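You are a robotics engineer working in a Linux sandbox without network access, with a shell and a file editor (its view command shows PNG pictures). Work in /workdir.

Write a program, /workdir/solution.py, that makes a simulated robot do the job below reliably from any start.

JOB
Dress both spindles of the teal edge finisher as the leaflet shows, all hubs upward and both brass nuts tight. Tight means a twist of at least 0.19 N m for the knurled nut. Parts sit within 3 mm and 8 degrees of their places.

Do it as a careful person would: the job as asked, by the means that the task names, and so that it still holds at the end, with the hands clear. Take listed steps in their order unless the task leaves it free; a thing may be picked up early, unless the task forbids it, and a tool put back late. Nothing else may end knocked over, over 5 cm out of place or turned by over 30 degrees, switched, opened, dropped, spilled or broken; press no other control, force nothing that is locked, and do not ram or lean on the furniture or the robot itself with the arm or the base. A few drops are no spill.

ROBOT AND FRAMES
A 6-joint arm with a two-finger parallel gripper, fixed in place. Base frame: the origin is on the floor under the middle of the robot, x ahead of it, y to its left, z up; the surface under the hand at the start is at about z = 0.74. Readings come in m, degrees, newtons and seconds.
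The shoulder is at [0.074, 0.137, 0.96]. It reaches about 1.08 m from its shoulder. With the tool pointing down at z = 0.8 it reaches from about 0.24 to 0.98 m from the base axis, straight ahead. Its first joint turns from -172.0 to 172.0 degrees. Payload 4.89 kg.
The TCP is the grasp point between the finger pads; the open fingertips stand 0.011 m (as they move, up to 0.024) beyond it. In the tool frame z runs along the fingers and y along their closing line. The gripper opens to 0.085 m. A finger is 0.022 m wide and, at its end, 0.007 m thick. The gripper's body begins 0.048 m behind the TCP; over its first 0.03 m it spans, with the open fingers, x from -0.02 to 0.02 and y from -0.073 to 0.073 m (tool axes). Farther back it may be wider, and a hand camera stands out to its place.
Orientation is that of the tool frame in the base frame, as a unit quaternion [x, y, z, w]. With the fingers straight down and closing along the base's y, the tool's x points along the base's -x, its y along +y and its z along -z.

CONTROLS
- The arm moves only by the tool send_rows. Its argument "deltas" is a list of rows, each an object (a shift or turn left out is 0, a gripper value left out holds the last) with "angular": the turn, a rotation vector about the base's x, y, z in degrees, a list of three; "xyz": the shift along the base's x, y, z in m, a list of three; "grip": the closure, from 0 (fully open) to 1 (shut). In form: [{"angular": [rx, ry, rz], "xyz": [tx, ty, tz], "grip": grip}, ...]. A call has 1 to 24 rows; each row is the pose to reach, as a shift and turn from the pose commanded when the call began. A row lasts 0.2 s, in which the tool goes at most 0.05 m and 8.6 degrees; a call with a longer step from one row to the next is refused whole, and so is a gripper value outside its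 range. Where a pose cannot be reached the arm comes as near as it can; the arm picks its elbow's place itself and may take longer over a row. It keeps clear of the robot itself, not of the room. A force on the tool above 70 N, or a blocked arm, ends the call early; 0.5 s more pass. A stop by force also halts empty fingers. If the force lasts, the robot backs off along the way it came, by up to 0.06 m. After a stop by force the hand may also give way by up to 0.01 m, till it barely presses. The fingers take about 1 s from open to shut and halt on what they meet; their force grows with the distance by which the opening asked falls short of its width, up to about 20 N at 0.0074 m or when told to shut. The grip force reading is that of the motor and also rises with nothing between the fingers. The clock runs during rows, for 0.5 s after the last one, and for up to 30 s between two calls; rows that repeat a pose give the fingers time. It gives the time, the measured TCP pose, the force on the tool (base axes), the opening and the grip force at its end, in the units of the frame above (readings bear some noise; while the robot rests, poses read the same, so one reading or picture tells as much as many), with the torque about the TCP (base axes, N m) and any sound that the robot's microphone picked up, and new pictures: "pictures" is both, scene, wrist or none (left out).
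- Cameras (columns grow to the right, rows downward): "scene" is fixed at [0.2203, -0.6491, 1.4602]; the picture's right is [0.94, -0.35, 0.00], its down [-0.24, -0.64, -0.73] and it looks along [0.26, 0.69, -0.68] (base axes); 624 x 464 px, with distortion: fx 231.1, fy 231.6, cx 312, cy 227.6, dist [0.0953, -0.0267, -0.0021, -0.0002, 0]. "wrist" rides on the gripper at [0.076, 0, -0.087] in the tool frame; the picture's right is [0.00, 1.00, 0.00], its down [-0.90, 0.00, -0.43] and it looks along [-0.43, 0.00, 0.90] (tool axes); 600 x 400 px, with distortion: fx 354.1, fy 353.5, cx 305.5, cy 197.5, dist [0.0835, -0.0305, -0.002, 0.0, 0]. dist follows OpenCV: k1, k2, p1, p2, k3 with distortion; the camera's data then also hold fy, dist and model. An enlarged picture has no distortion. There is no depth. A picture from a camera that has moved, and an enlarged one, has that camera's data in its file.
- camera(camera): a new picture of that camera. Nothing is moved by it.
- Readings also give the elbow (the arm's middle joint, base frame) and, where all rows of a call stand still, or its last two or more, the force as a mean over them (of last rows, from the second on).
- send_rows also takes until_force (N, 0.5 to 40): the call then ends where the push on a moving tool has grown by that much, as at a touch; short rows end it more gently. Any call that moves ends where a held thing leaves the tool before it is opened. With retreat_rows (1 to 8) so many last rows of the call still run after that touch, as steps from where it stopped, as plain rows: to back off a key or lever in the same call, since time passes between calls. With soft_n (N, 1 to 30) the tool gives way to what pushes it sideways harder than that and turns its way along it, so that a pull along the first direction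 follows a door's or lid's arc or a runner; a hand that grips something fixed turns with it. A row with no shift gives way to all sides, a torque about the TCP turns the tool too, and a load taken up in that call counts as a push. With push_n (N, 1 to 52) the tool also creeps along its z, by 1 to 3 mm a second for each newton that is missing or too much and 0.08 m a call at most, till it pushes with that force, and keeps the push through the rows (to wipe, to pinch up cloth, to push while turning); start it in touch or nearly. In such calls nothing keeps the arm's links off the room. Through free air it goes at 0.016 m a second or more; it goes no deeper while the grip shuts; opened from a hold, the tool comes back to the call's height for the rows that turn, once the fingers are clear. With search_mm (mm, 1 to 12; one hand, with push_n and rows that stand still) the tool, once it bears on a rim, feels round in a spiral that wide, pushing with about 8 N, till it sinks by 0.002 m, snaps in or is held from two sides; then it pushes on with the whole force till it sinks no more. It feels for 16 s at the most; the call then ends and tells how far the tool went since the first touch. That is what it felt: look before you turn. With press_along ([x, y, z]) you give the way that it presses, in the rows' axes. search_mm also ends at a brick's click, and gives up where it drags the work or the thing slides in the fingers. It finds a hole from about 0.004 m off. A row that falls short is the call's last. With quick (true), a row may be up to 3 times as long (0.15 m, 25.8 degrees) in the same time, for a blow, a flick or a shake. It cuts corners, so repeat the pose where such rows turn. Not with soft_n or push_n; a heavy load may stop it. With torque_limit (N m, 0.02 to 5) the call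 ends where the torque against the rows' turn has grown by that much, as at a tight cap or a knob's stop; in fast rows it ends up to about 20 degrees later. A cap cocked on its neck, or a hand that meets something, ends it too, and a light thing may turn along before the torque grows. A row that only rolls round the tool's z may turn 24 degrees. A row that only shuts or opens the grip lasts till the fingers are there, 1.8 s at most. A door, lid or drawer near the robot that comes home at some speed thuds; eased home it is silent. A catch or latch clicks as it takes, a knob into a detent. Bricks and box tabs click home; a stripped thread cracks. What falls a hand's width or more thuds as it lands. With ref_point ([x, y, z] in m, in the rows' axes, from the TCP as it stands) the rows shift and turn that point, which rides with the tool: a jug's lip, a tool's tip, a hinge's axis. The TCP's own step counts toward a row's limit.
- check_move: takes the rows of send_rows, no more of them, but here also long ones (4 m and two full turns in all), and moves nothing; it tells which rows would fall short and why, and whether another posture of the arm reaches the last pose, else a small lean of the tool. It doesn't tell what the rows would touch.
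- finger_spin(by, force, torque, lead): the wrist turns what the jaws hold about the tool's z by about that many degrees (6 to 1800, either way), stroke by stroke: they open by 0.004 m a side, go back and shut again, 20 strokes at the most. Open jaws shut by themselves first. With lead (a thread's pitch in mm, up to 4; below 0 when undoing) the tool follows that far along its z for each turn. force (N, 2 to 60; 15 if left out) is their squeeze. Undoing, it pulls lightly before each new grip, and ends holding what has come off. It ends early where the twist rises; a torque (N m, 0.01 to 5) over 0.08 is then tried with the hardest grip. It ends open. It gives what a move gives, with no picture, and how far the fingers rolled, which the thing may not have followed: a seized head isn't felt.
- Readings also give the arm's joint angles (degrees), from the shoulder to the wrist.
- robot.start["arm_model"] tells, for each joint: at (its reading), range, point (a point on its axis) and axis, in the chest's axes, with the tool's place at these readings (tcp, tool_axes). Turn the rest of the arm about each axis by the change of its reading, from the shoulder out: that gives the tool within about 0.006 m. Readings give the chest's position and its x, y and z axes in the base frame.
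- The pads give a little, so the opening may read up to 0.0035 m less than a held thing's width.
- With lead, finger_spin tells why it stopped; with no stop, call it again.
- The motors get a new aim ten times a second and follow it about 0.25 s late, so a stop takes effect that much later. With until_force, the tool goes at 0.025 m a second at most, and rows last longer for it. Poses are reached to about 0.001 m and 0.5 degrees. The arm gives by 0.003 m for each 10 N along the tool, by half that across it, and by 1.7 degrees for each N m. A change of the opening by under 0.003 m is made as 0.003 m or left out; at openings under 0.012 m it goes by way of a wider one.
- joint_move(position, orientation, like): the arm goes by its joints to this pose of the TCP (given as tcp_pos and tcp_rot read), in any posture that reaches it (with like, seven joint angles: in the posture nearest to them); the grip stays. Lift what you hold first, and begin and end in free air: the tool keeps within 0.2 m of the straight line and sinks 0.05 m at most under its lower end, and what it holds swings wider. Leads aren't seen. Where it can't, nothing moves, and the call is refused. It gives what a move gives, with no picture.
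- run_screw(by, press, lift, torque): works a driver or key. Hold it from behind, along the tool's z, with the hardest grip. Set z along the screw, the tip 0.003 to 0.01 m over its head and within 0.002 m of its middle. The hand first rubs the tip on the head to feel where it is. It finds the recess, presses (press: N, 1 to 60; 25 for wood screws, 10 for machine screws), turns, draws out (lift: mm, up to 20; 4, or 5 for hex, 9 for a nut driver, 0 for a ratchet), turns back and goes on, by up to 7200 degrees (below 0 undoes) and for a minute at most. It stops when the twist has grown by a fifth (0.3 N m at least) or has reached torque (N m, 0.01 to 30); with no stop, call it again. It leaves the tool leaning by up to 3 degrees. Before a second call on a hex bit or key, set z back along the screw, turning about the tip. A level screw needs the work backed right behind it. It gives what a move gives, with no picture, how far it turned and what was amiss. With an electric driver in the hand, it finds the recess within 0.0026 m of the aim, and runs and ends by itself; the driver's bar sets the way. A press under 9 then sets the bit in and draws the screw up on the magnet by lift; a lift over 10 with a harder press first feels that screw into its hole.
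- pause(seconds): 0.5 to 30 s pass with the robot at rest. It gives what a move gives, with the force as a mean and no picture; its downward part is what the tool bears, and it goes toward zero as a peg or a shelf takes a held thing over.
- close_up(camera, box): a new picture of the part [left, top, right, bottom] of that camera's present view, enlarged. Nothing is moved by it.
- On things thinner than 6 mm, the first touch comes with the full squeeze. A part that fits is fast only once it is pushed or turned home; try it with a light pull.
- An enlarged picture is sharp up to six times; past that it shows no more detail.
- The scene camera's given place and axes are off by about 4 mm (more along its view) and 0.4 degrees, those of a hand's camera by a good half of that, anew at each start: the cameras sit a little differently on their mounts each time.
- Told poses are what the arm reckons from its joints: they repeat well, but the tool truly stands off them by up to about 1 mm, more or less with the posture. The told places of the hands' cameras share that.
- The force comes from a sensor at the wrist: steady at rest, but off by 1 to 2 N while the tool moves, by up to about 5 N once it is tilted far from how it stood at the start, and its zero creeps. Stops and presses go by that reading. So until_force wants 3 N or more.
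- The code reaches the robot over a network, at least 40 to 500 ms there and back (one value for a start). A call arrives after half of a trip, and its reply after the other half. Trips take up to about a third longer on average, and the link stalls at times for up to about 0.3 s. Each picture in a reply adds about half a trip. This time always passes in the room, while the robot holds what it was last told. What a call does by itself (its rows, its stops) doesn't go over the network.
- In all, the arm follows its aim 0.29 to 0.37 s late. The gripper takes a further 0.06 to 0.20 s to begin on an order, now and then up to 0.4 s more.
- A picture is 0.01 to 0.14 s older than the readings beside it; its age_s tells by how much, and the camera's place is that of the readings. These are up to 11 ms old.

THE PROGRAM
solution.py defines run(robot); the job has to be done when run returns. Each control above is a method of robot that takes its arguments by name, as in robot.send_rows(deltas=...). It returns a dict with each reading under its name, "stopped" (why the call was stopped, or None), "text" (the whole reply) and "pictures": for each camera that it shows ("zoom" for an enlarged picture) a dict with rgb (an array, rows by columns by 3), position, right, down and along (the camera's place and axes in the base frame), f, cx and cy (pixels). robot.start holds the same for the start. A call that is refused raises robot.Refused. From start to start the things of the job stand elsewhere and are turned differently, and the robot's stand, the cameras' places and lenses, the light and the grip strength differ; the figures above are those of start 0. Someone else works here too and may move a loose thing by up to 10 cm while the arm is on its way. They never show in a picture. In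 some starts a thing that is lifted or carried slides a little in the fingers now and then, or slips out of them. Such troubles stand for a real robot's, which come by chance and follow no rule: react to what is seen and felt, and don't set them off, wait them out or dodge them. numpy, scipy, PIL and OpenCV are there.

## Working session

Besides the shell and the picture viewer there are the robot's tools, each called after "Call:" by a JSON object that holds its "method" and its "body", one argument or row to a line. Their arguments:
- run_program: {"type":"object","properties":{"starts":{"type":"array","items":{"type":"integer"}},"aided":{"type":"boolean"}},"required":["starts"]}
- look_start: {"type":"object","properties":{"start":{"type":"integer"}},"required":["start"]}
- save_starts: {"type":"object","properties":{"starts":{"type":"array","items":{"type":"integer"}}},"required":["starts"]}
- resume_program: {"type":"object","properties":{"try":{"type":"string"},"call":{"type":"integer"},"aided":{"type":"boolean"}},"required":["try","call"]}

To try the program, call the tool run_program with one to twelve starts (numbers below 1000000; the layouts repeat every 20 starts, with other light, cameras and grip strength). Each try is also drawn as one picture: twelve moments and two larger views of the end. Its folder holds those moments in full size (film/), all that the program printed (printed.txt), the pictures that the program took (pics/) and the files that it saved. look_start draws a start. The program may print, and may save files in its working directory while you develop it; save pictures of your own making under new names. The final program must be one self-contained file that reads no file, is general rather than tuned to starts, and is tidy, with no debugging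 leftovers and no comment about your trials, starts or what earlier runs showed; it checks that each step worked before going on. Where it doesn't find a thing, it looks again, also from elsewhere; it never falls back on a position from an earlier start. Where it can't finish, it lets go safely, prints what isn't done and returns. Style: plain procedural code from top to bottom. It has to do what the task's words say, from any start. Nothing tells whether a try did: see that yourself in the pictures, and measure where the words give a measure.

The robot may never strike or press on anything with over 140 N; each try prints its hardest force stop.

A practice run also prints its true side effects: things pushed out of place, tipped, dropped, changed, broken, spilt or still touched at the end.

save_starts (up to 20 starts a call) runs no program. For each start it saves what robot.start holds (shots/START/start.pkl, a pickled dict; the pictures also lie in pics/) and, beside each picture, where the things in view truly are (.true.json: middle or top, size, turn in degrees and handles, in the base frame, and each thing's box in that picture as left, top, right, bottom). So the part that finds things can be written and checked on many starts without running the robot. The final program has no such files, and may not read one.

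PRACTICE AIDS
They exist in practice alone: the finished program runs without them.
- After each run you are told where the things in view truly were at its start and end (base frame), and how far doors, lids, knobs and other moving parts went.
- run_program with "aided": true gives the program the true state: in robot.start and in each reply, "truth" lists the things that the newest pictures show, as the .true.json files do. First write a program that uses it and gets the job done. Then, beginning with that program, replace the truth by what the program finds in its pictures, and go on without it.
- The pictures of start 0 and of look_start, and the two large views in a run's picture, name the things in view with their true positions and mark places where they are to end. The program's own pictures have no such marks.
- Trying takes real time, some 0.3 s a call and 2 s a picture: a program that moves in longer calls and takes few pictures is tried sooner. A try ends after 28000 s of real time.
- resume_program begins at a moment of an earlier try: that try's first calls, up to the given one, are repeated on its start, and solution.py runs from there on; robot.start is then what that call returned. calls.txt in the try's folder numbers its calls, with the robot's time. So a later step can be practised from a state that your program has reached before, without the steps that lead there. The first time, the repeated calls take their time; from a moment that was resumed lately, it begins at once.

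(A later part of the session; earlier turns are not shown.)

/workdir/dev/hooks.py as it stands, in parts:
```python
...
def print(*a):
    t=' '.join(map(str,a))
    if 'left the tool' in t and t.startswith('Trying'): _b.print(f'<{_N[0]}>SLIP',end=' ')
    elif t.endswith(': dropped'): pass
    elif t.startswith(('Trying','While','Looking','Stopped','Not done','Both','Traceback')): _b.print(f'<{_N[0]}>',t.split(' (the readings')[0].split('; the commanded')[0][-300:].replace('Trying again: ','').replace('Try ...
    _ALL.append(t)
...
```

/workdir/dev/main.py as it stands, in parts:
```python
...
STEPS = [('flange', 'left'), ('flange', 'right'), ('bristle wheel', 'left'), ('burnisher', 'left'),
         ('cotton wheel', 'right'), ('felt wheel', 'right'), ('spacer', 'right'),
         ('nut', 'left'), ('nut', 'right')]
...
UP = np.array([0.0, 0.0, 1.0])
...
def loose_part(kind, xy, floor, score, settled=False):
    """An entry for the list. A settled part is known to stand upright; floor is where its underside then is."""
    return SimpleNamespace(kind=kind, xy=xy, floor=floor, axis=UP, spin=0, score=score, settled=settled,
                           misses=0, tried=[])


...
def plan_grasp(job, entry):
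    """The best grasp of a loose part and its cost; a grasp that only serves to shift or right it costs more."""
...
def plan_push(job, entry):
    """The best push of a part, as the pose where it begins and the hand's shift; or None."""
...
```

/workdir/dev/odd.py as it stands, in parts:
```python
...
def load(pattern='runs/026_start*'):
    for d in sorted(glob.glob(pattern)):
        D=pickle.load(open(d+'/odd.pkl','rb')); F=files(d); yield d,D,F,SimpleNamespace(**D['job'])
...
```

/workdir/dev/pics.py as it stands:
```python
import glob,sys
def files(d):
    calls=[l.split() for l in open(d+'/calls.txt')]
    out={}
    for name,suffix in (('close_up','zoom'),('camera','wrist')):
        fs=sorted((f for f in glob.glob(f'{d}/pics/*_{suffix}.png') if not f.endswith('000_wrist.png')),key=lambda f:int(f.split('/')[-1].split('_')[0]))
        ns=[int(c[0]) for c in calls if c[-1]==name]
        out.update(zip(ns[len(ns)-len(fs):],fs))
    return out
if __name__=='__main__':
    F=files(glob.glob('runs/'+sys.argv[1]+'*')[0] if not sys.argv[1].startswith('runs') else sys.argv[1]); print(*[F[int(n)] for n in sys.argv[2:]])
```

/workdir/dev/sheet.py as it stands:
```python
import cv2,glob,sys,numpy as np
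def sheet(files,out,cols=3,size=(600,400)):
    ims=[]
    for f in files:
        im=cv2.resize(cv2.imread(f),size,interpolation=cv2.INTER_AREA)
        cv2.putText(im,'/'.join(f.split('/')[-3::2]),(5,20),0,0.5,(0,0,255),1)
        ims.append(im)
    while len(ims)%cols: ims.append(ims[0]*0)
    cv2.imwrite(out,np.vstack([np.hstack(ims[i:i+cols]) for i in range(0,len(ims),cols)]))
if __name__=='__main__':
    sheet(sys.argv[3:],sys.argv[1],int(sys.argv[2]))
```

View /workdir/runs/059_start11147/film.png

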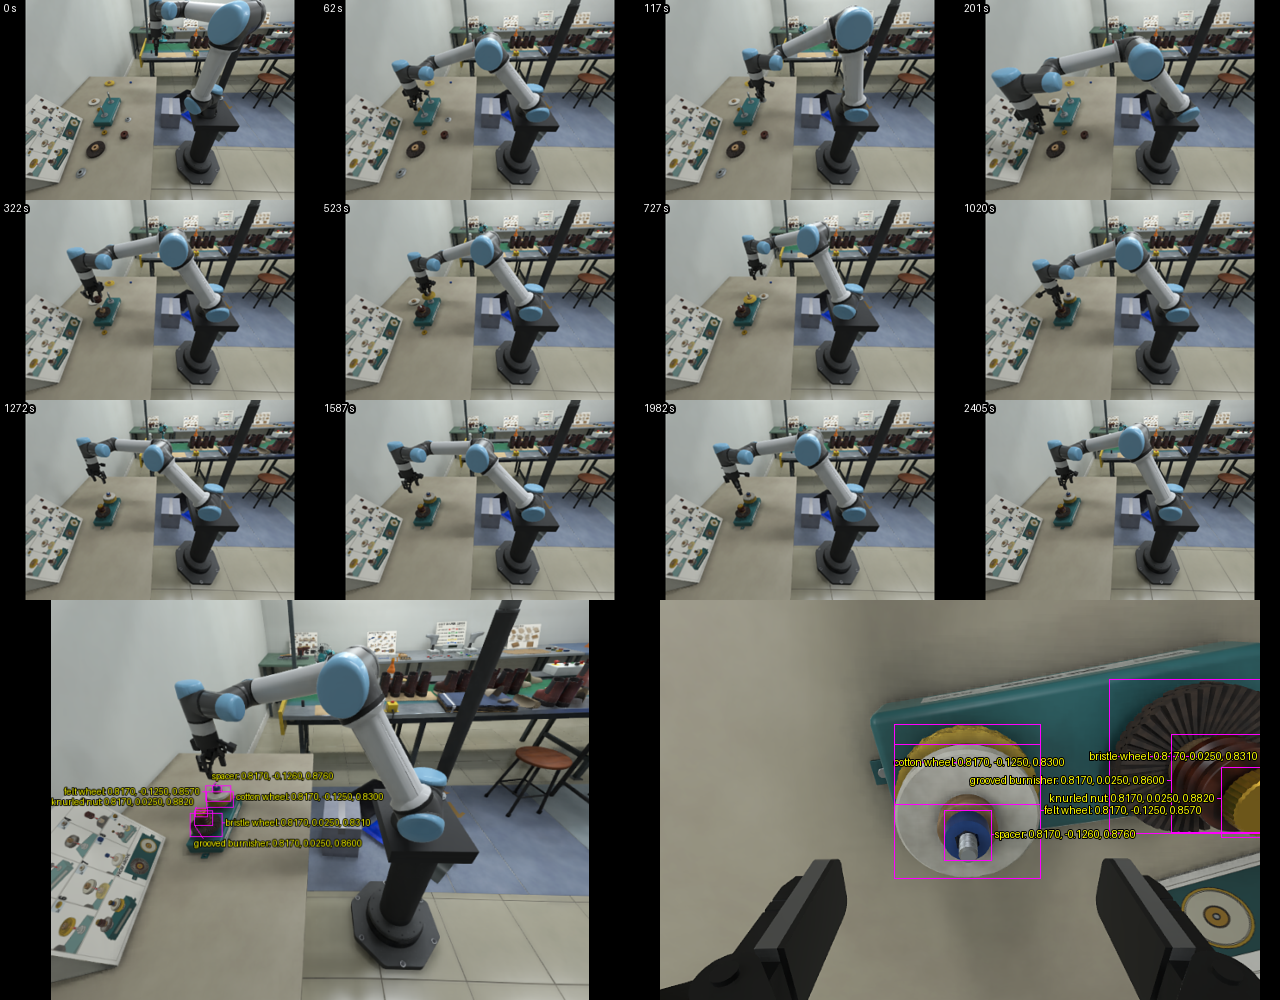

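```bash
cd /workdir; sed -n '/^# -* the map/,$p' solution.py | head -5; sed -n '/^def hand_points/,/^def let_go/p' solution.py; sed -n '/^def take_upright/,/^def seat_height/p' solution.py
```

```text
# ---------------------------------------------------------------- the map of the table

def disc_kernel(inner, outer):
    count = int(outer / CELL) + 1
    distance = CELL * np.hypot(*np.mgrid[-count:count + 1, -count:count + 1])
def hand_points(opening):
    """Points on the underside of the fingers, the camera and the wrist, in the tool frame."""
    tip, half = finger_reach(opening), opening / 2
    outline = [(0.011, half, tip), (0.011, half + 0.007, tip), (0.012, half + 0.012, tip - 0.02),
               (0.018, half + 0.024, tip - 0.032), (0.02, half + 0.035, tip - 0.045), (0.02, 0.073, -PALM),
               (0.02, 0.045, -PALM), (0.02, 0.015, -PALM)]
    points = [(a * x, b * y, z) for x, y, z in outline for a in (-1, 0, 1) for b in (-1, 1)]
    points += [(x, y, -0.08) for x in (-0.06, -0.045, 0.05, 0.065, 0.08, 0.092) for y in (-0.018, 0, 0.018)]
    points += [(*np.interp(back, [0.075, 0.14, 0.19], [0.04, 0.05, 0.07]) * direction(angle), -back)
               for back in np.arange(0.075, 0.32, 0.02) for angle in range(0, 360, 15)]
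    return np.array(points)


def surroundings(job, opening, leave_out=None):
    """The shapes of the hand and of a wrist joint, and the height map widened by some margins, each with its cost."""
    heights = height_map(job, leave_out)
    margins = [(cv2.dilate(heights, disc_kernel(0, margin)), penalty) for margin, penalty
               in ((0.002, COLLISION), (0.005, 300), (0.008, 60), (0.012, 15), (0.02, 10))]
    rings = (0.01, 0.085), (0.025, 0.085), (0.042, 0.065), (0.06, 0.065)
    casing = np.array([[*radius * way, -depth] for radius, depth in rings for way in direction(range(0, 360, 20))])
    return hand_points(opening), casing, margins


def pose_cost(job, around, pose):
    """What a pose costs by nearness to other things and to the robot's base; infinite if it is out of reach."""
    hand, casing, margins = around
    forearm, joint = wrist_joints(pose)
    if joint[2] < job.table + 0.09 or not in_reach(pose) or not in_reach(overhead(job, pose)):
        return np.inf
    points = np.vstack([pose[:3] + orientation(*pose[3:]).apply(hand), forearm + casing, joint + casing])
    under = cells(points)
    folded = 40 * np.hypot(*pose[4:]) * max(ARM_FOLDED - np.linalg.norm(joint[:2] - SHOULDER[:2]), 0)
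    return folded + sum(penalty for layer, penalty in margins if (layer[under] > points[:, 2]).any())


def least_crowded(job, options, opening, leave_out=None):
    """Of (cost, pose, ...) options, the cheapest once the pose's own cost is added."""
    around = surroundings(job, opening, leave_out)
    return min(((cost + pose_cost(job, around, pose), pose, *more) for cost, pose, *more in options),
               key=lambda plan: plan[0])


def is_taken_up(job, kind, middle):
    """Whether the finisher, a fitted part or a loose one of another kind fills the place where this one seems to be."""
    side = spindle_at(job, middle)
    if side:
        return middle[2] - PARTS[kind].height / 2 < seat_height(job, side) - 0.002
    if on_housing(job, middle[:2]) and middle[2] < height_map(altered(job, loose=[]))[cells(middle)]:
        return True
    return any(other.kind != kind and trust(other) > 0.7 and np.linalg.norm(other.xy - middle[:2]) < 0.015
               for other in job.loose)


def measure_fallen(job, entry):
    """Looks at a listed part from three sides and renews its entry, however it lies. Returns whether it is there."""
    part, point, views = PARTS[entry.kind], np.r_[entry.xy, entry.floor + 0.02], []
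    for turn in np.array([-110, 0, 110]) + [-35, 0, 35][entry.misses % 3]:
        yaws = bearing(entry.xy) + turn * np.array([1, 0.75, 0.5, 0])
        _, pose = least_crowded(job, [
            (40 * rank, pulled_into_reach(pose_at(entry.xy - 0.06 * direction(yaw), job.table + job.carry, yaw)))
            for rank, yaw in enumerate(yaws)], FULL_OPENING)
        travel(job, pose)
        views.append(with_edges(close_view(job, point, part.radius + 0.045), point))
    side = spindle_at(job, entry.xy)
    floors = [job.table, job.table + 0.017, max(entry.floor, job.table + HOUSING_TOP)]
    if side:
        floors = job.table + TIP[side] - np.arange(0, part.radius + 0.005, 0.005)
    match, middle, axis = fit_pose(views, entry.kind, entry.xy, floors)
    if match < (0.35 if side else 0.26) or is_taken_up(job, entry.kind, middle):
        return False
    if axis[2] < 0 and len(cylinders(entry.kind)) == 1:
        axis = -axis
    entry.xy, entry.axis = middle[:2], axis if np.hypot(*axis[:2]) > 0.09 else np.sign(axis[2]) * UP
    entry.floor = max(middle[2], job.table + resting_height(entry.kind, entry.axis)) - part.height / 2
    return True


def look_at(job, entry):
    """Looks closely at a listed part and renews its entry. Returns whether it is there."""
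    entry.misses += 1
    job.carry = HIGH if spindle_at(job, entry.xy) else CARRY
    travel(job, pulled_into_reach(pose_at(entry.xy, job.table + job.carry, bearing(entry.xy))))
    set_opening(job, FULL_OPENING)
    list_parts(job, [colour_chart(job, wide_picture(job))])
    found = any(entry is other for other in job.loose) and (
        entry.settled and measure_flat(job, entry, 0.009) or measure_fallen(job, entry))
    entry.misses -= found
    return found


def find_part(job, kind):
    """Returns the entry of a loose part of this kind, freshly measured."""
    sweeps = 0
    for _ in range(16):
        entry = max((entry for entry in job.loose if entry.kind == kind), key=trust, default=None)
        if entry and trust(entry) > 0.2:
            if look_at(job, entry):
                return entry
        elif sweeps < 3:
            look_around(job, kind, sweeps)
            sweeps += 1
    raise Missing(f'no {kind} is to be seen')


def pad_pose(point, depth, width, yaw, tilt, lean=0):
    """The pose that has a point between the pads, so far over their lowest corner along an axis with that lean."""
    edge = 1 if tilt >= lean else -1
    inset = np.interp(abs(tilt - lean), [10, 20, 39, 45, 62], [0.011, 0.0055, 0.0025, 0.0025, -0.004])
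    in_tool = [0.011 * edge, 0, finger_reach(width)] + orientation(0, tilt - lean).inv().apply([edge * inset, 0, depth])
    return np.r_[point - orientation(yaw, tilt).apply(in_tool), yaw, tilt, 0]


def side_grasp(kind, middle, axis, yaw, tilt):
    """A grasp across the hub or, if a small part is far from upright, across its whole width; and its cost."""
    part, lean = PARTS[kind], np.degrees(np.arctan2(-axis[:2] @ direction(yaw), axis[2]))
    relative = wrap(tilt - lean, 360)
    if axis[2] < 0.8 and 'wheel' not in kind:
        point = middle + axis * np.mean(cylinders(kind)[0][1:])
        depth = min(point[2] - middle[2] + resting_height(kind, axis) - 0.002, 0.012)
        width, slack, pose = 2 * part.radius, 0.004, pad_pose(point, depth, 2 * part.radius, yaw, tilt)
    elif abs(relative) < 47:
        width, slack = 2 * part.hub, min(part.height - part.grip - 0.005, 0.008)
        pose = pad_pose(middle, part.height / 2 - part.grip, width, yaw, tilt, lean)
    else:
        return None
    rest = np.clip(relative, min(TILTS), max(TILTS))
    left = abs(relative - rest)
    if left > 67:  # it would not topple upright, so it is only shifted
        rest, left = tilt, 200
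    cost = 0 if tilt == lean == 0 else 100 + abs(tilt) + 2 * left
    return cost, Grasp(pose, width, width + 0.012, slack, np.zeros(2), (rest, 0), left == 0)


def edge_grasp(kind, middle, axis, yaw, bank):
    """A grasp with one finger under the rim of a wheel that lies hub down, for turning it over; and its cost."""
    part, inward = PARTS[kind], direction(yaw + np.copysign(90, bank))
    outward = unit(np.cross(axis, np.cross(axis, np.r_[inward, 0])))
    corner = middle + axis * cylinders(kind)[0][2] + part.radius * outward - np.r_[0.007 * inward, 0.0105]
    if corner[2] < middle[2] - resting_height(kind, axis):
        return None
    in_tool = [0, -np.copysign(PINCH_OPENING / 2 + 0.007, bank), finger_reach(PINCH_OPENING)]
    pose = np.r_[corner - orientation(yaw, 0, bank).apply(in_tool), yaw, 0, bank]
    return 200, Grasp(pose, part.disc, PINCH_OPENING, 0.004, 0.011 * inward, (0, -bank), False)


def turns_for(slant, step):
    """The turns away from its bearing that the wrist allows a hand that slants so far."""
    return [turn for turn in range(-175, 156, step) if -175 + 0.6 * abs(slant) <= turn <= 155 - 0.6 * abs(slant)]


def repeat_cost(entry, pose):
    return 400 * sum(np.linalg.norm(tried[3:] - pose[3:]) < 20 for tried in entry.tried)


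def plan_grasp(job, entry):
    """The best grasp of a loose part and its cost; a grasp that only serves to shift or right it costs more."""
    middle, ahead, options = middle_of(entry), bearing(entry.xy), []
    by_edge = 'wheel' in entry.kind and entry.axis[2] < -0.3
    for slant in (-PINCH_BANK, PINCH_BANK) if by_edge else TILTS:
        for turn in turns_for(slant, 5):
            across = abs(entry.axis[:2] @ direction(ahead + turn + (0 if by_edge else 90)))
            if across < 0.15:
                plan = (edge_grasp if by_edge else side_grasp)(entry.kind, middle, entry.axis, ahead + turn, slant)
                if plan:
                    cost, grasp = plan
                    cost += 0.1 * abs(turn) + 100 * across + repeat_cost(entry, grasp.pose)
                    options.append((cost, grasp.pose, grasp))
    if not options:
        return np.inf, None
    cost, _, grasp = least_crowded(job, options, options[0][2].opening, leave_out=entry.xy)
    return cost, grasp


def reach_for(job, pose, opening, slack):
    """Brings the fingers down to a pose, or to no more than the slack over it."""
    travel(job, pose)
    set_opening(job, opening)
    move(job, pose, step=0.005, touch=5)
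    if job.pose[2] - pose[2] > slack:
        raise Setback('the hand met something on its way down')


def lift(job, entry, grasp):
    """Closes the fingers on a part, tries it with a light pull and raises it; higher if a wheel hangs aslant."""
    set_opening(job, 0)
    if not holds(job, grasp.width):
        raise Setback(f'the fingers did not close on the {entry.kind}')
    held = SimpleNamespace(
        kind=entry.kind, grasp=grasp, middle=job.rotation.inv().apply(middle_of(entry) - job.pose[:3]),
        drop=job.reading['tcp_pos'][2] - entry.floor, spin=entry.spin - job.pose[3])
    if not move_to_height(job, job.pose[2] + 0.010, step=0.005, touch=15):
        raise Setback(f'the {entry.kind} is stuck')
    job.loose = [other for other in job.loose if other is not entry and np.linalg.norm(other.xy - entry.xy) > 0.025]
    job.held, job.carry = held, HIGH if 'wheel' in entry.kind and entry.axis[2] < 0.9 else CARRY
    rise(job)


def push_goals(job, entry, level):
    """The ways to push a part, as (cost, heading, length); those that let it be taken, with room around, cost least."""
    rest = altered(job, loose=[other for other in job.loose if other is not entry])
    room, finisher = room_map(height_map(rest) < level), (job.spindles['left'] + job.spindles['right']) / 2
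    needed, goals = min(PARTS[entry.kind].radius, room[cells(entry.xy)]) - 0.002, []
    for heading, length in product(job.facing + np.arange(0, 360, 15), (0.035, 0.06)):
        goal = entry.xy + length * direction(heading)
        if room[cells(goal)] > needed:
            cramped = 2000 * max(0.1 - room[cells(goal)], 0) - 1000 * np.linalg.norm(goal - finisher)
            goals.append((cramped + min(plan_grasp(rest, altered(entry, xy=goal, tried=[]))[0], 1400), heading, length))
    return goals


def plan_push(job, entry):
    """The best push of a part, as the pose where it begins and the hand's shift; or None."""
    radius, around, plans = PARTS[entry.kind].radius, surroundings(job, 0, entry.xy), []
    level = middle_of(entry)[2] - min(resting_height(entry.kind, entry.axis) - 0.002, 0.012)
    corners = [(x, y, finger_reach(0)) for x in (-0.011, 0.011) for y in (-0.007, 0.007)]
    for (cost, heading, length), aside in product(push_goals(job, entry, level), (0, -0.008, 0.008)):
        way, target = direction(heading), entry.xy + aside * direction(heading + 90)
        for tilt, bank in product((0, 10, 25, max(TILTS)), (-30, 0, 30)):
            for turn in turns_for(tilt, 15):
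                angles = bearing(entry.xy) + turn, tilt, bank
                tips = orientation(*angles).apply(corners)
                gap = 0.015 + 1.6 * max(-tips.mean(0)[:2] @ way, 0)
                start = np.r_[target - (radius + gap) * way - tips.mean(0)[:2], level - tips[:, 2].min(), angles]
                shift = np.r_[(length + gap - 0.01) * way, 0, 0, 0, 0]
                crowding = max(pose_cost(job, around, start + share * shift) for share in np.linspace(0, 1, 4))
                if crowding < COLLISION:
                    awkward = 0.1 * abs(turn) + tilt + abs(bank) + 5000 * abs(aside) + repeat_cost(entry, start)
                    plans.append((cost + crowding + awkward, start, shift))
    return min(plans, key=lambda plan: plan[0])[1:] if plans else None


def push_clear(job, entry):
    """Pushes a part a little way with the shut fingers."""
    plan = plan_push(job, entry)
    if plan is None:
        entry.misses += 1
        return
    start, shift = plan
    entry.tried.append(start)
    reach_for(job, start, 0, 0.008)
    move(job, job.pose + shift, step=0.005, touch=8)
    entry.xy, entry.tried = entry.xy + job.pose[:2] - start[:2], []


def pick_up(job, entry):
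    """Takes a freshly measured part. Returns whether it is held upright, ready for a spindle."""
    cost, grasp = plan_grasp(job, entry)
    entry.settled = False
    if cost + 400 * len(entry.tried) > 1400:
        push_clear(job, entry)
        raise Setback(f'the {entry.kind} could not be taken where it lay')
    entry.tried.append(grasp.pose)
    reach_for(job, grasp.pose, grasp.opening, grasp.slack)
    ready, slide = entry.axis[2] == 1 and grasp.pose[4] == 0, grasp.slide
    if ready:
        if not measure_flat(job, entry, 0.005):
            raise Setback(f'the {entry.kind} is not between the fingers')
        slide = entry.xy - job.reading['tcp_pos'][:2]
    move(job, job.pose + np.r_[slide, 0, 0, 0, 0], step=0.005)
    lift(job, entry, grasp)
    return ready


def let_go(job, by=0.013):
def take_upright(job, kind):
    """Shifts and rights a part until it can be taken from straight above."""
    for _ in range(6):
        if pick_up(job, find_part(job, kind)):
            return
        put_down(job)
    raise Setback(f'the {kind} cannot be taken upright')


def gets_shut_in(job, entry, kind, side):
    """Whether a part that is needed later would be hard to get at with this kind of part on that spindle."""
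    later = altered(job, dressed={**job.dressed, side: [*job.dressed[side], kind]})
    return (any(entry.kind == wanted for wanted, _ in job.to_do[1:]) and trust(entry) > 0.6
            and np.linalg.norm(entry.xy - job.spindles[side]) < 0.2
            and plan_grasp(later, entry)[0] > max(plan_grasp(job, entry)[0] + 20, 200))


def make_room(job, kind, side):
    """Moves the loose parts aside that the next step would shut in."""
    for _ in range(8):
        entry = next((entry for entry in job.loose if gets_shut_in(job, entry, kind, side)), None)
        if entry is None:
            return
        if look_at(job, entry):
            pick_up(job, entry)
            put_down(job)


# ---------------------------------------------------------------- dressing a spindle

def seat_height(job, side):
```

```bash
cd /workdir; python3 dev/sheet.py dev/a.png 3 $(python3 dev/pics.py runs/059_start11147 419 421 423 431 433 435 445 447 449 459 468 470); sed -n 411,452p runs/059_start11147/calls.txt | awk '{printf "%s %s %s; ", $1,$2,$4}'
```

```text
411 1057.8 send_rows; 412 1059.0 send_rows; 413 1060.7 send_rows; 414 1060.9 close_up; 415 1063.1 send_rows; 416 1064.2 send_rows; 417 1064.5 camera; 418 1069.4 send_rows; 419 1069.6 close_up; 420 1074.0 send_rows; 421 1074.3 close_up; 422 1078.7 send_rows; 423 1078.9 close_up; 424 1090.0 send_rows; 425 1091.1 send_rows; 426 1091.3 camera; 427 1093.3 send_rows; 428 1094.4 send_rows; 429 1094.6 camera; 430 1099.5 send_rows; 431 1099.7 close_up; 432 1104.2 send_rows; 433 1104.4 close_up; 434 1108.8 send_rows; 435 1109.0 close_up; 436 1139.5 pause; 437 1140.6 send_rows; 438 1144.9 send_rows; 439 1145.9 send_rows; 440 1146.2 close_up; 441 1148.0 send_rows; 442 1149.0 send_rows; 443 1149.2 camera; 444 1153.0 send_rows; 445 1153.2 close_up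; 446 1157.7 send_rows; 447 1157.9 close_up; 448 1162.3 send_rows; 449 1162.5 close_up; 450 1191.7 pause; 451 1192.8 send_rows; 452 1198.0 send_rows; 
```

View /workdir/dev/a.png

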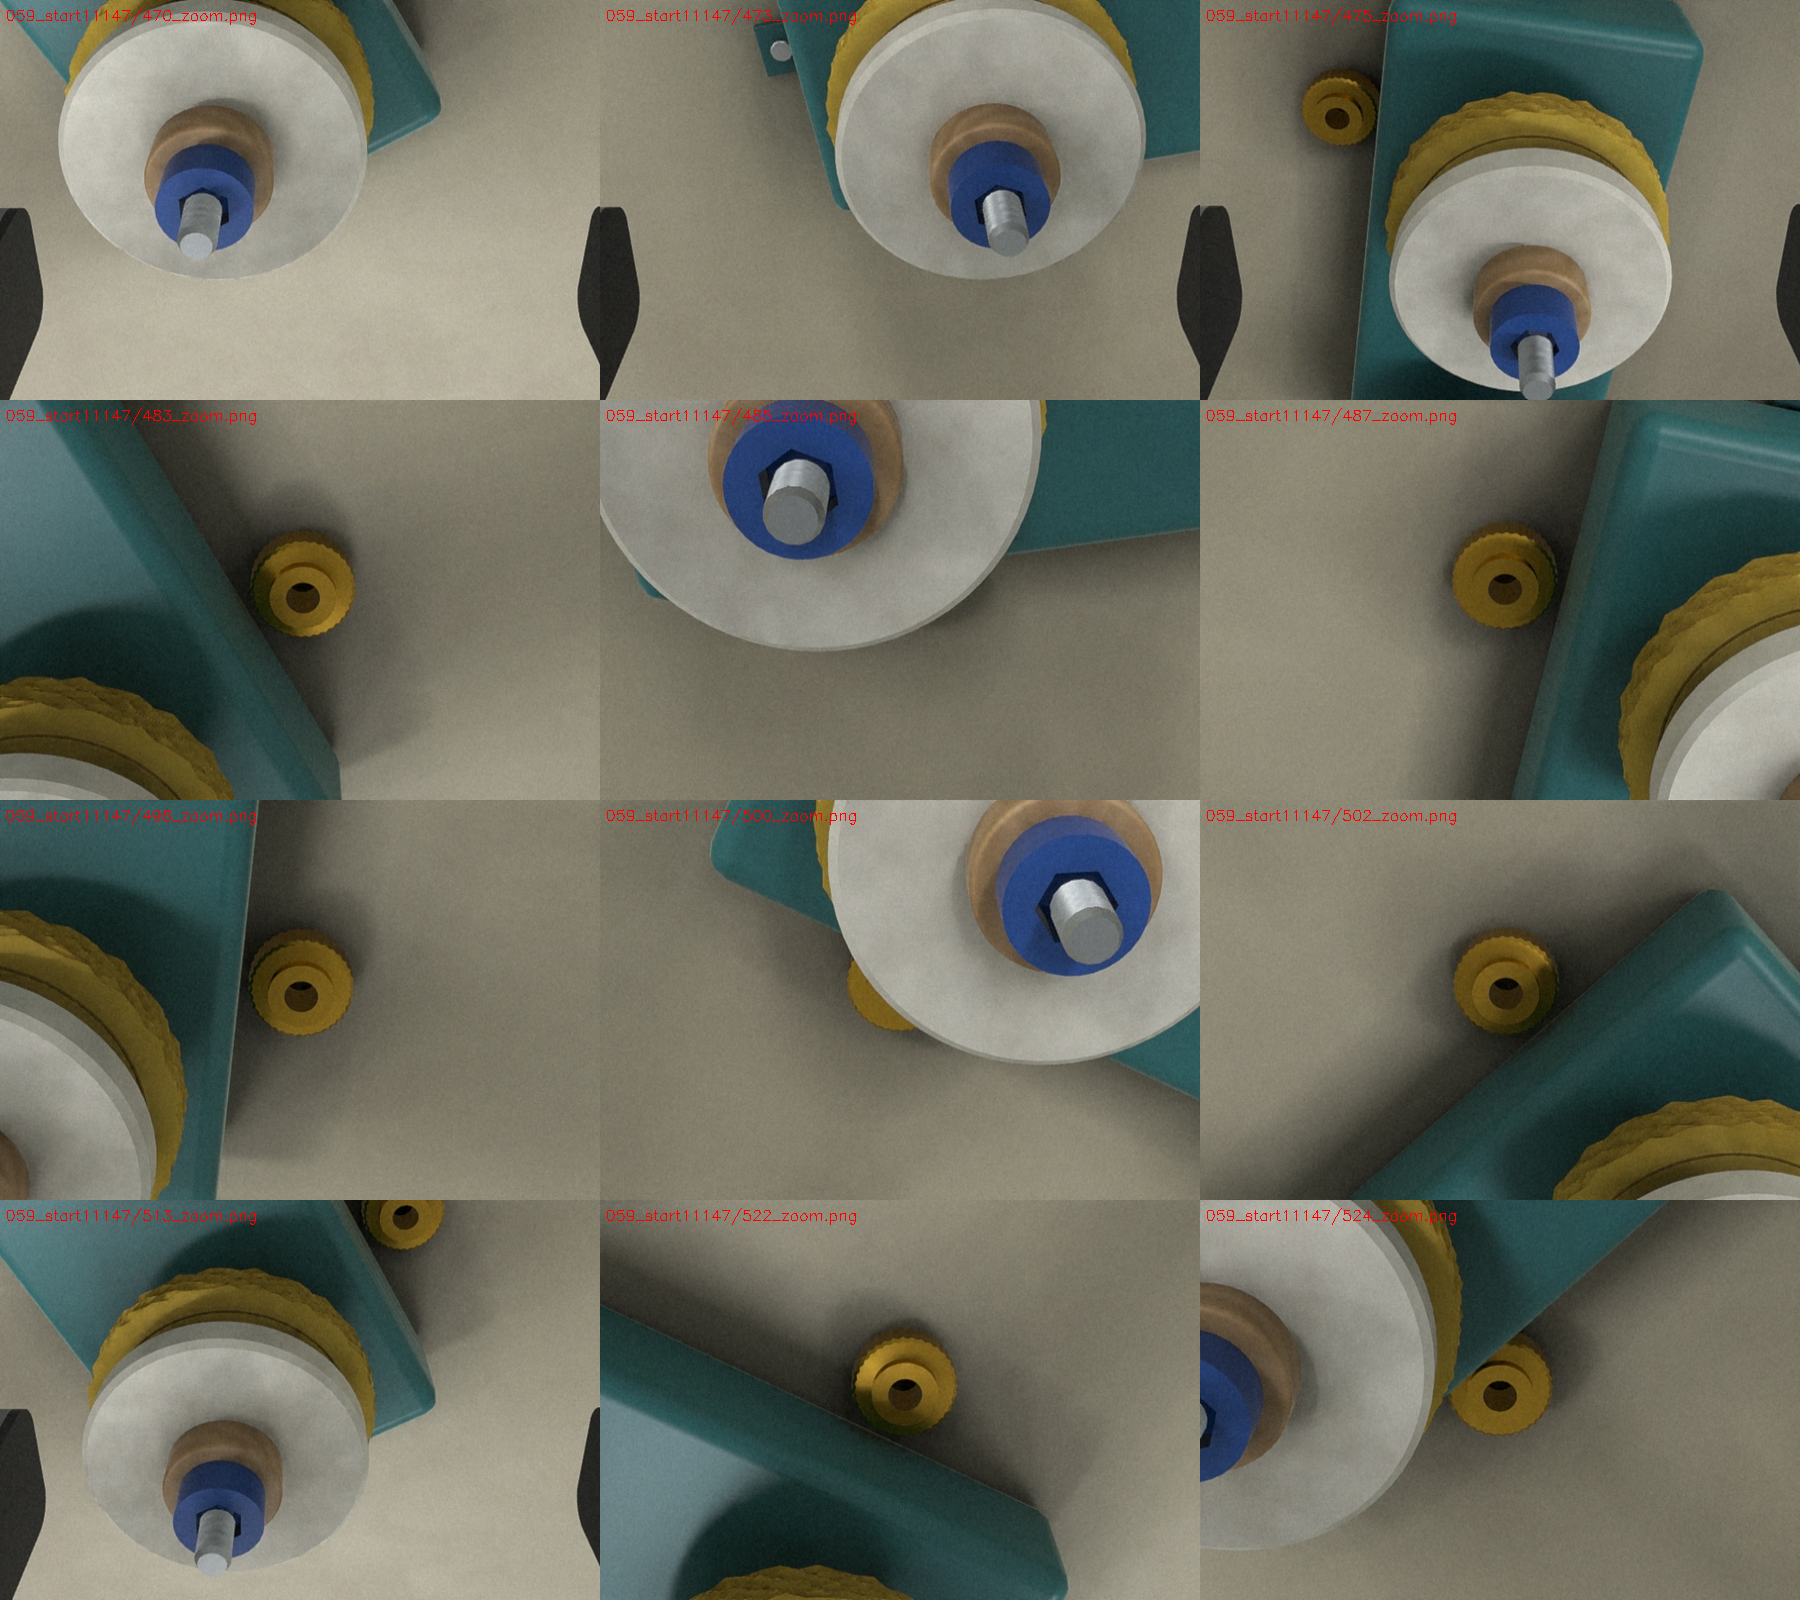

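```bash
cd /workdir; python3 - <<'E'
import sys,json; sys.path.insert(0,'dev')
from pics import files
import numpy as np
F=files('runs/059_start11147')
for n in sorted(F):
    if 100<n<400:
        c=json.load(open(F[n].replace('.png','.json')))
        p=np.array(c['position']); a=np.array(c['along'])
        q=p+a*(0.755-p[2])/a[2]
        print(n,F[n].split('_')[-1][0],np.round(q[:2],2).tolist(),round(p[2],2),end=' | ')
E
echo; sed -n '/^def loose_part/,/^def height_map/p' solution.py
```

```text
103 z [0.88, 0.05] 1.05 | 111 z [0.85, 0.03] 1.05 | 114 w [0.71, 0.19] 1.05 | 115 z [0.71, 0.19] 1.05 | 125 z [0.85, 0.03] 1.05 | 128 w [0.71, 0.19] 1.05 | 131 w [0.74, 0.14] 1.05 | 133 z [0.68, 0.12] 1.05 | 135 z [0.68, 0.13] 1.05 | 137 z [0.68, 0.13] 1.05 | 142 z [0.65, 0.12] 0.86 | 148 z [0.88, -0.0] 1.05 | 156 z [0.85, 0.03] 1.05 | 159 w [0.89, -0.44] 1.05 | 160 z [0.89, -0.44] 1.05 | 177 w [0.8, -0.4] 1.05 | 178 z [0.8, -0.4] 1.05 | 183 z [0.72, -0.36] 0.87 | 193 z [0.85, -0.13] 1.05 | 197 w [0.51, -0.33] 1.21 | 199 w [0.51, -0.04] 1.21 | 201 w [0.51, 0.25] 1.21 | 203 w [0.71, 0.25] 1.21 | 205 w [0.71, -0.04] 1.21 | 207 w [0.71, -0.33] 1.21 | 209 w [0.95, -0.33] 1.19 | 211 w [0.95, -0.04] 1.19 | 213 w [0.95, 0.25] 1.19 | 216 w [0.82, -0.33] 1.05 | 218 z [0.75, -0.31] 1.05 | 220 z [0.76, -0.31] 1.05 | 222 z [0.76, -0.3] 1.05 | 227 z [0.74, -0.3] 0.87 | 233 z [0.88, -0.14] 1.05 | 241 z [0.85, -0.13] 1.05 | 244 w [0.98, -0.09] 1.05 | 245 z [0.98, -0.09] 1.05 | 250 z [0.88, -0.08] 0.85 | 260 z [0.85, -0.13] 1.05 | 264 w [0.51, -0.33] 1.21 | 266 w [0.51, -0.04] 1.21 | 268 w [0.51, 0.25] 1.21 | 270 w [0.71, 0.25] 1.21 | 272 w [0.71, -0.04] 1.21 | 274 w [0.71, -0.33] 1.21 | 276 w [0.95, -0.33] 1.19 | 278 w [0.95, -0.04] 1.19 | 280 w [0.95, 0.25] 1.19 | 283 w [0.98, -0.18] 1.05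 | 284 z [0.98, -0.18] 1.05 | 301 w [0.79, -0.32] 1.05 | 302 z [0.79, -0.32] 1.05 | 307 z [0.71, -0.28] 0.87 | 317 z [0.85, -0.13] 1.05 | 321 w [0.51, -0.33] 1.21 | 323 w [0.51, -0.04] 1.21 | 325 w [0.51, 0.25] 1.21 | 327 w [0.71, 0.25] 1.21 | 329 w [0.71, -0.04] 1.21 | 331 w [0.71, -0.33] 1.21 | 333 w [0.95, -0.33] 1.19 | 335 w [0.95, -0.04] 1.19 | 337 w [0.95, 0.25] 1.19 | 340 w [0.81, -0.28] 1.05 | 342 z [0.75, -0.26] 1.05 | 344 z [0.76, -0.25] 1.05 | 346 z [0.75, -0.24] 1.05 | 351 z [0.74, -0.23] 0.87 | 357 z [0.88, -0.15] 1.05 | 365 z [0.85, -0.13] 1.05 | 368 w [0.79, -0.55] 1.05 | 369 z [0.79, -0.55] 1.05 | 374 z [0.71, -0.49] 0.85 | 380 z [0.88, -0.14] 1.05 | 388 z [0.85, -0.13] 1.05 | 391 w [0.85, 0.16] 1.05 | 392 z [0.85, 0.16] 1.05 | 397 z [0.77, 0.17] 0.85 | 
def loose_part(kind, xy, floor, score, settled=False):
    """An entry for the list. A settled part is known to stand upright; floor is where its underside then is."""
    return SimpleNamespace(kind=kind, xy=xy, floor=floor, axis=UP, spin=0, score=score, settled=settled,
                           misses=0, tried=[])


def trust(entry):
    """How well an entry's colour and shape fitted, less the close looks that did not find it."""
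    return entry.score - 0.25 * entry.misses


def middle_of(entry):
    return np.r_[entry.xy, entry.floor + PARTS[entry.kind].height / 2]


def spindle_at(job, places):
    """The side whose spindle stands at a place, or at one of several; or None."""
    return next((side for side, spindle in job.spindles.items()
                 if np.linalg.norm(places[..., :2] - spindle, axis=-1).min() < 0.015), None)


def place_seen(job, view, point, part, floors):
    """Follows a line of sight down to where a part can lie. Returns the place and its floor, or None."""
    sight = np.array([along_sight(view, point, job.table + z) for z in np.arange(0.17, -0.03, -0.002)])
    floors = floors[cells(sight)]
    floors = np.minimum(floors[:-15], floors[15:])  # what shows just over an edge lies behind it
    sunk = floors + 0.7 * part.disc - sight[:-15, 2]
    first = np.argmax(sunk > 0)
    xy = sight[first, :2]
    if sunk[first] > 0.005 or spindle_at(job, sight[:60]) or job.leaflet[cells(xy)] or not within_range(xy):
        return None
    return xy, floors[first]


def note_parts(job, chart):
    """Adds the loose parts that a chart shows to the list, or renews their entries."""
    ground = chart.masks['table'] | chart.seen & on_housing(job, GRID, 0.05)
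    floors = np.maximum(height_map(altered(job, loose=[])), job.table, dtype=float)
    for kind in {kind for kind, _ in job.to_do}:
        part = PARTS[kind]
        inner = part.hub + 0.008 if 'wheel' in kind else 0.007
        for point, score in round_patches(chart, part.colour, ground, inner, part.radius):
            place = place_seen(job, chart.view, point, part, floors)
            if place is None:
                continue
            entry = next((old for old in job.loose if old.kind == kind and not spindle_at(job, old.xy)
                          and np.linalg.norm(old.xy - place[0]) < part.radius + 0.015), None)
            if entry is None:
                job.loose.append(loose_part(kind, *place, score))
            elif score > entry.score - 0.2:
                entry.xy, entry.floor, entry.score = *place, max(score, entry.score)


def note_changes(job, kind, charts):
    """Lists the places that look otherwise than at first: a part that has fallen may not show its own colour."""
    radius, changed, seen = PARTS[kind].radius, 0, 0
    for chart, picture in zip(charts, job.first_pictures):
        difference = (chart.tone - colour_chart(job, picture).tone) / [0.2, 0.06, 0.06]
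        changed, seen = changed + chart.seen * (np.linalg.norm(difference, axis=2) > 1), seen + chart.seen
    change = changed / np.maximum(seen, 1)
    for entry in job.loose:
        if trust(entry) > 0.6 and change[cells(entry.xy)] > 0.5:
            change[distance_from(entry.xy) < PARTS[entry.kind].radius + 0.008] = 0
    for side, spindle in job.spindles.items():
        change[distance_from(spindle) < max((PARTS[other].radius + 0.01 for other in job.dressed[side]), default=0)] = 0
    change[~within_range(GRID)] = 0
    for xy, score in peaks(share_around(change, seen > 0, 0, 0.8 * radius), 2 * radius):
        job.loose.append(loose_part(kind, xy, job.table, 0.25 + 0.3 * score))


def forget_gone_parts(job, chart):
    """Drops the entries whose place a chart shows bare."""
    for entry in list(job.loose):
        part, bare = PARTS[entry.kind], chart.masks['table'] | chart.masks['teal'] & (entry.floor > job.table + 0.02)
        place = along_sight(chart.view, np.r_[entry.xy, entry.floor + 0.7 * part.disc], chart.level)
        patch = distance_from(place) < part.radius
        if bare[patch].sum() > 0.8 * patch.sum():
            job.loose = [other for other in job.loose if other is not entry]


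def sweep(job, attempt):
    """Charts the table from above; each attempt looks from other places."""
    yaw, shift = [(0, 0), (45, 0.07), (-45, -0.07)][attempt % 3]
    rise(job)
    set_opening(job, FULL_OPENING)
    move(job, pulled_into_reach(pose_at(job.pose, job.table + SURVEY, job.pose[3])))
    charts = []
    for row, (x, tilt) in enumerate([(0.37, 0), (0.57, 0), (0.73, 10)]):
        for y in [-0.33, -0.04, 0.25][::(-1) ** row]:
            move(job, pulled_into_reach(pose_at((x, y + shift), job.table + SURVEY, yaw, tilt)))
            charts.append(colour_chart(job, wide_picture(job)))
    return charts


def list_parts(job, charts):
    for chart in charts:
        note_parts(job, chart)
    for chart in charts:
        forget_gone_parts(job, chart)


def look_around(job, kind, attempt):
    """Renews the list when a part of this kind has gone astray; it may also hang on a spindle's tip."""
    charts = sweep(job, attempt)
    list_parts(job, charts)
    if attempt == 0:
        note_changes(job, kind, charts)
        list_parts(job, charts)
        job.loose += [loose_part(kind, xy, job.table + TIP[side], 0.4) for side, xy in job.spindles.items()]


def height_map(job, leave_out=None):
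```

```bash
cd /workdir; python3 dev/sheet.py dev/a.png 3 $(python3 dev/pics.py runs/059_start11147 244 250 260 276 278 283); sed -n '/^def height_map/,/^def find_spindles/p;/^def set_spindles/,/^def feel_table/p;/^def on_housing/,/^def colour_chart/p;/^def round_patches/,/^def note_leaflet/p' solution.py; ls runs/058_start10001/*.pkl | head -3
```

```text
def on_housing(job, xy, margin=0.0):
    middle = (job.spindles['left'] + job.spindles['right']) / 2
    local = (xy - middle) @ direction(job.facing + np.array([0, 90])).T
    return (abs(local) < HOUSING_HALF + margin).all(-1)


def within_range(xy):
    return abs(np.linalg.norm(xy - SHOULDER[:2], axis=-1) - 0.72) < 0.44


def colour_chart(job, picture):
def round_patches(chart, colour, ground, inner, radius):
    """Round patches of a colour that lie on the ground mask, as (point, score) pairs."""
    own = chart.masks[colour] | chart.masks['white'] & (colour == 'steel')
    around = share_around(np.where(own, -1, ground), chart.seen, radius + 0.005, radius + 0.015)
    score = cv2.GaussianBlur(share_around(own, chart.seen, inner, radius - 0.002) * around, (0, 0), 1.5)
    return [(np.r_[xy, chart.level], height) for xy, height in peaks(score, 2 * radius)]


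def note_leaflet(job, chart):
def height_map(job, leave_out=None):
    """How high things stand on each cell; 0 where the table is free."""
    heights = job.leaflet * (job.table + np.minimum(1.4 * CELL * np.cumsum(job.leaflet, 0) + 0.015, 0.27))
    blocks = [(on_housing(job, GRID), job.table + HOUSING_TOP + 0.003)]
    for side, spindle in job.spindles.items():
        distance, top = distance_from(spindle), job.table + FIRST_SEAT
        lug = spindle + 0.48 * (spindle - job.spindles['left' if side == 'right' else 'right'])
        blocks += [(distance < 0.008, job.table + TIP[side]), (distance < COLLAR_RADIUS, top),
                   (distance_from(lug) < 0.016, job.table + 0.01)]
        for part in (PARTS[kind] for kind in job.dressed[side]):
            blocks += [(distance < part.radius, top + part.disc), (distance < part.hub, top + part.height)]
            top += part.height
    for entry in job.loose:
        if trust(entry) > 0.55 and (leave_out is None or np.linalg.norm(entry.xy - leave_out) > 0.025):
            part, distance = PARTS[entry.kind], distance_from(entry.xy) - 0.004
            blocks += [(distance < part.radius, entry.floor + part.disc),
                       (distance < part.hub, entry.floor + part.height)]
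    for mask, top in blocks:
        heights[mask] = np.maximum(heights[mask], top)
    return heights.astype(np.float32)


def room_map(free):
    return CELL * cv2.distanceTransform(free.astype(np.uint8), cv2.DIST_L2, 5)


def free_spots(job):
    """Some roomy places, the best first, well within the stretch of table that the things stand on."""
    room = room_map(height_map(job) == 0)
    inside = np.minimum(GRID - job.bounds[0], job.bounds[1] - GRID).min(2)
    reach = distance_from(SHOULDER)
    merit = np.minimum(room, 0.11) + 0.2 * np.minimum(inside, 0.08) - 0.1 * (distance_from(job.pose) + reach)
    merit[(inside < 0) | (room < 0.06) | (reach < 0.42) | (reach > 0.8)] = -1
    spots = []
    while len(spots) < 5 and merit.max() > -1:
        spots.append(GRID[np.unravel_index(merit.argmax(), merit.shape)])
        merit[distance_from(spots[-1]) < 0.08] = -1
    if not spots:
        raise Setback('there is no free place on the table')
    return spots


# ---------------------------------------------------------------- finding the finisher

def find_spindles(job, charts):
def set_spindles(job, left, right):
    job.spindles = {'left': left, 'right': right}
    job.facing = np.degrees(np.arctan2(right[0] - left[0], left[1] - right[1]))


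def feel_table(job):
runs/058_start10001/job.pkl
runs/058_start10001/job_100.pkl
runs/058_start10001/job_172.pkl
```

View /workdir/dev/a.png

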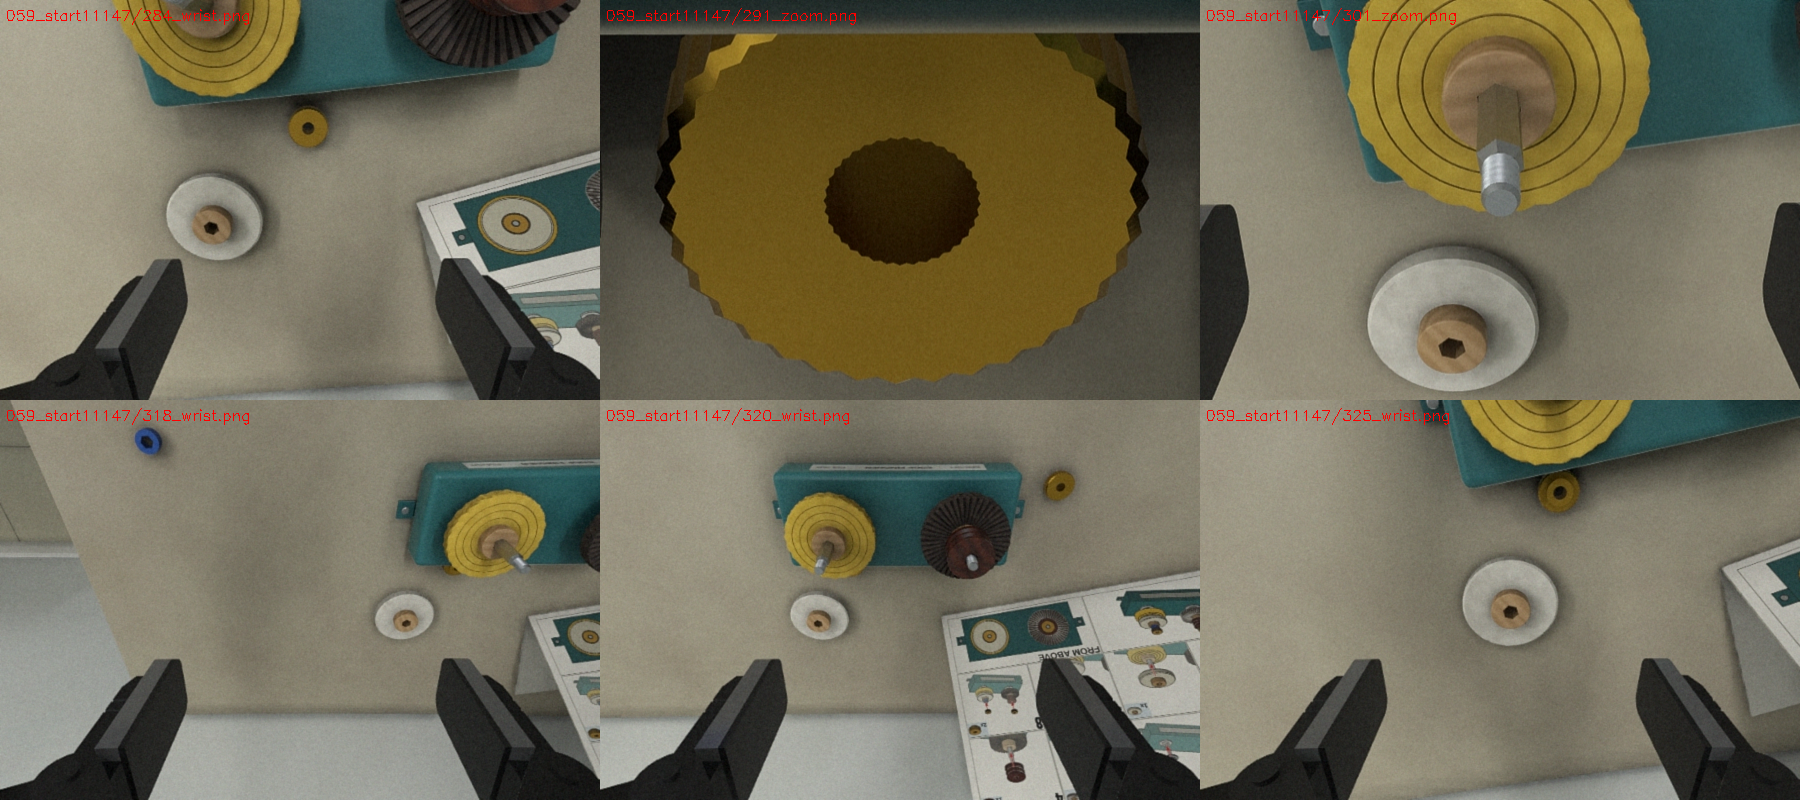

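```bash
cd /workdir; python3 - <<'E'
import glob,re
for d in sorted(glob.glob('runs/*/job.pkl')):
    n=int(re.search(r'start(\d+)',d)[1])
    if n%20==7: print(d,end=' ')
E
cat > dev/t33.py <<'E'
import sys,pickle,glob,re,time
sys.path.insert(0,'dev')
from main import *
f=[d for d in sorted(glob.glob('runs/*/job.pkl')) if int(re.search(r'start(\d+)',d)[1])%20==7][-1]
job=SimpleNamespace(**pickle.load(open(f,'rb'))); job.loose=[]
print(f,job.spindles,job.facing,job.table)
for n in (0,5,6,8):
    job.dressed={s:[k for k,p in STEPS[:n] if p==s] for s in ('left','right')}
    for xy in ((0.896,-0.09),(0.896,-0.125),(0.896,-0.05)):
        e=loose_part('nut',np.array(xy),job.table,1.0); e.axis=-UP; job.loose=[e]
        t=time.time(); c,g=plan_grasp(job,e); p=plan_push(job,e) if c>1400 else 'n/a'
        print(n,xy,round(c),g and np.round(g.pose,3).tolist(),'push',p if p in (None,'n/a') else (np.round(p[0],3).tolist(),np.round(p[1][:2],3).tolist()),round(time.time()-t))
E
python3 dev/t33.py; nproc
```

```text
runs/013_start207/job.pkl runs/014_start207/job.pkl runs/015_start207/job.pkl runs/017_start207/job.pkl runs/024_start207/job.pkl runs/033_start307/job.pkl runs/035_start1727/job.pkl runs/039_start4007/job.pkl runs/040_start5007/job.pkl runs/045_start6707/job.pkl runs/049_start5207/job.pkl runs/049_start5207/job.pkl {'left': array([0.81748459, 0.02516998]), 'right': array([ 0.8173406, -0.1248042])} -0.05500976611651342 0.7398
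0 (0.896, -0.09) 3668 [0.884, -0.089, 0.765, -6.145, 53.0, 0.0] push ([0.904, -0.058, 0.766, -181.145, 0.0, 0.0], [-0.0, -0.065]) 23
0 (0.896, -0.125) 3668 [0.884, -0.123, 0.765, -8.504, 53.0, 0.0] push ([0.904, -0.093, 0.766, -183.504, 0.0, 0.0], [-0.0, -0.065]) 22
0 (0.896, -0.05) 3668 [0.884, -0.049, 0.765, -3.423, 53.0, 0.0] push ([0.904, -0.011, 0.766, -178.423, 0.0, -30.0], [-0.0, -0.084]) 21
5 (0.896, -0.09) 3668 [0.884, -0.089, 0.765, -6.145, 53.0, 0.0] push ([0.904, -0.058, 0.766, -181.145, 0.0, 0.0], [-0.0, -0.065]) 22
5 (0.896, -0.125) 3668 [0.884, -0.123, 0.765, -8.504, 53.0, 0.0] push ([0.904, -0.093, 0.766, -183.504, 0.0, 0.0], [-0.0, -0.065]) 22
5 (0.896, -0.05) 3668 [0.884, -0.049, 0.765, -3.423, 53.0, 0.0] push ([0.904, -0.082, 0.766, 1.577, 0.0, 0.0], [0.0, 0.04]) 22
6 (0.896, -0.09) 3668 [0.884, -0.089, 0.765, -6.145, 53.0, 0.0] push None 23
6 (0.896, -0.125) 3668 [0.884, -0.123, 0.765, -8.504, 53.0, 0.0] push None 22
6 (0.896, -0.05) 3668 [0.884, -0.049, 0.765, -3.423, 53.0, 0.0] push ([0.904, -0.018, 0.766, -178.423, 0.0, 0.0], [-0.0, -0.04]) 22
8 (0.896, -0.09) 3668 [0.884, -0.089, 0.765, -6.145, 53.0, 0.0] push None 22
8 (0.896, -0.125) 3668 [0.884, -0.123, 0.765, -8.504, 53.0, 0.0] push None 22
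8 (0.896, -0.05) 3668 [0.884, -0.049, 0.765, -3.423, 53.0, 0.0] push ([0.904, -0.018, 0.766, -178.423, 0.0, 0.0], [-0.0, -0.04]) 22
2
```

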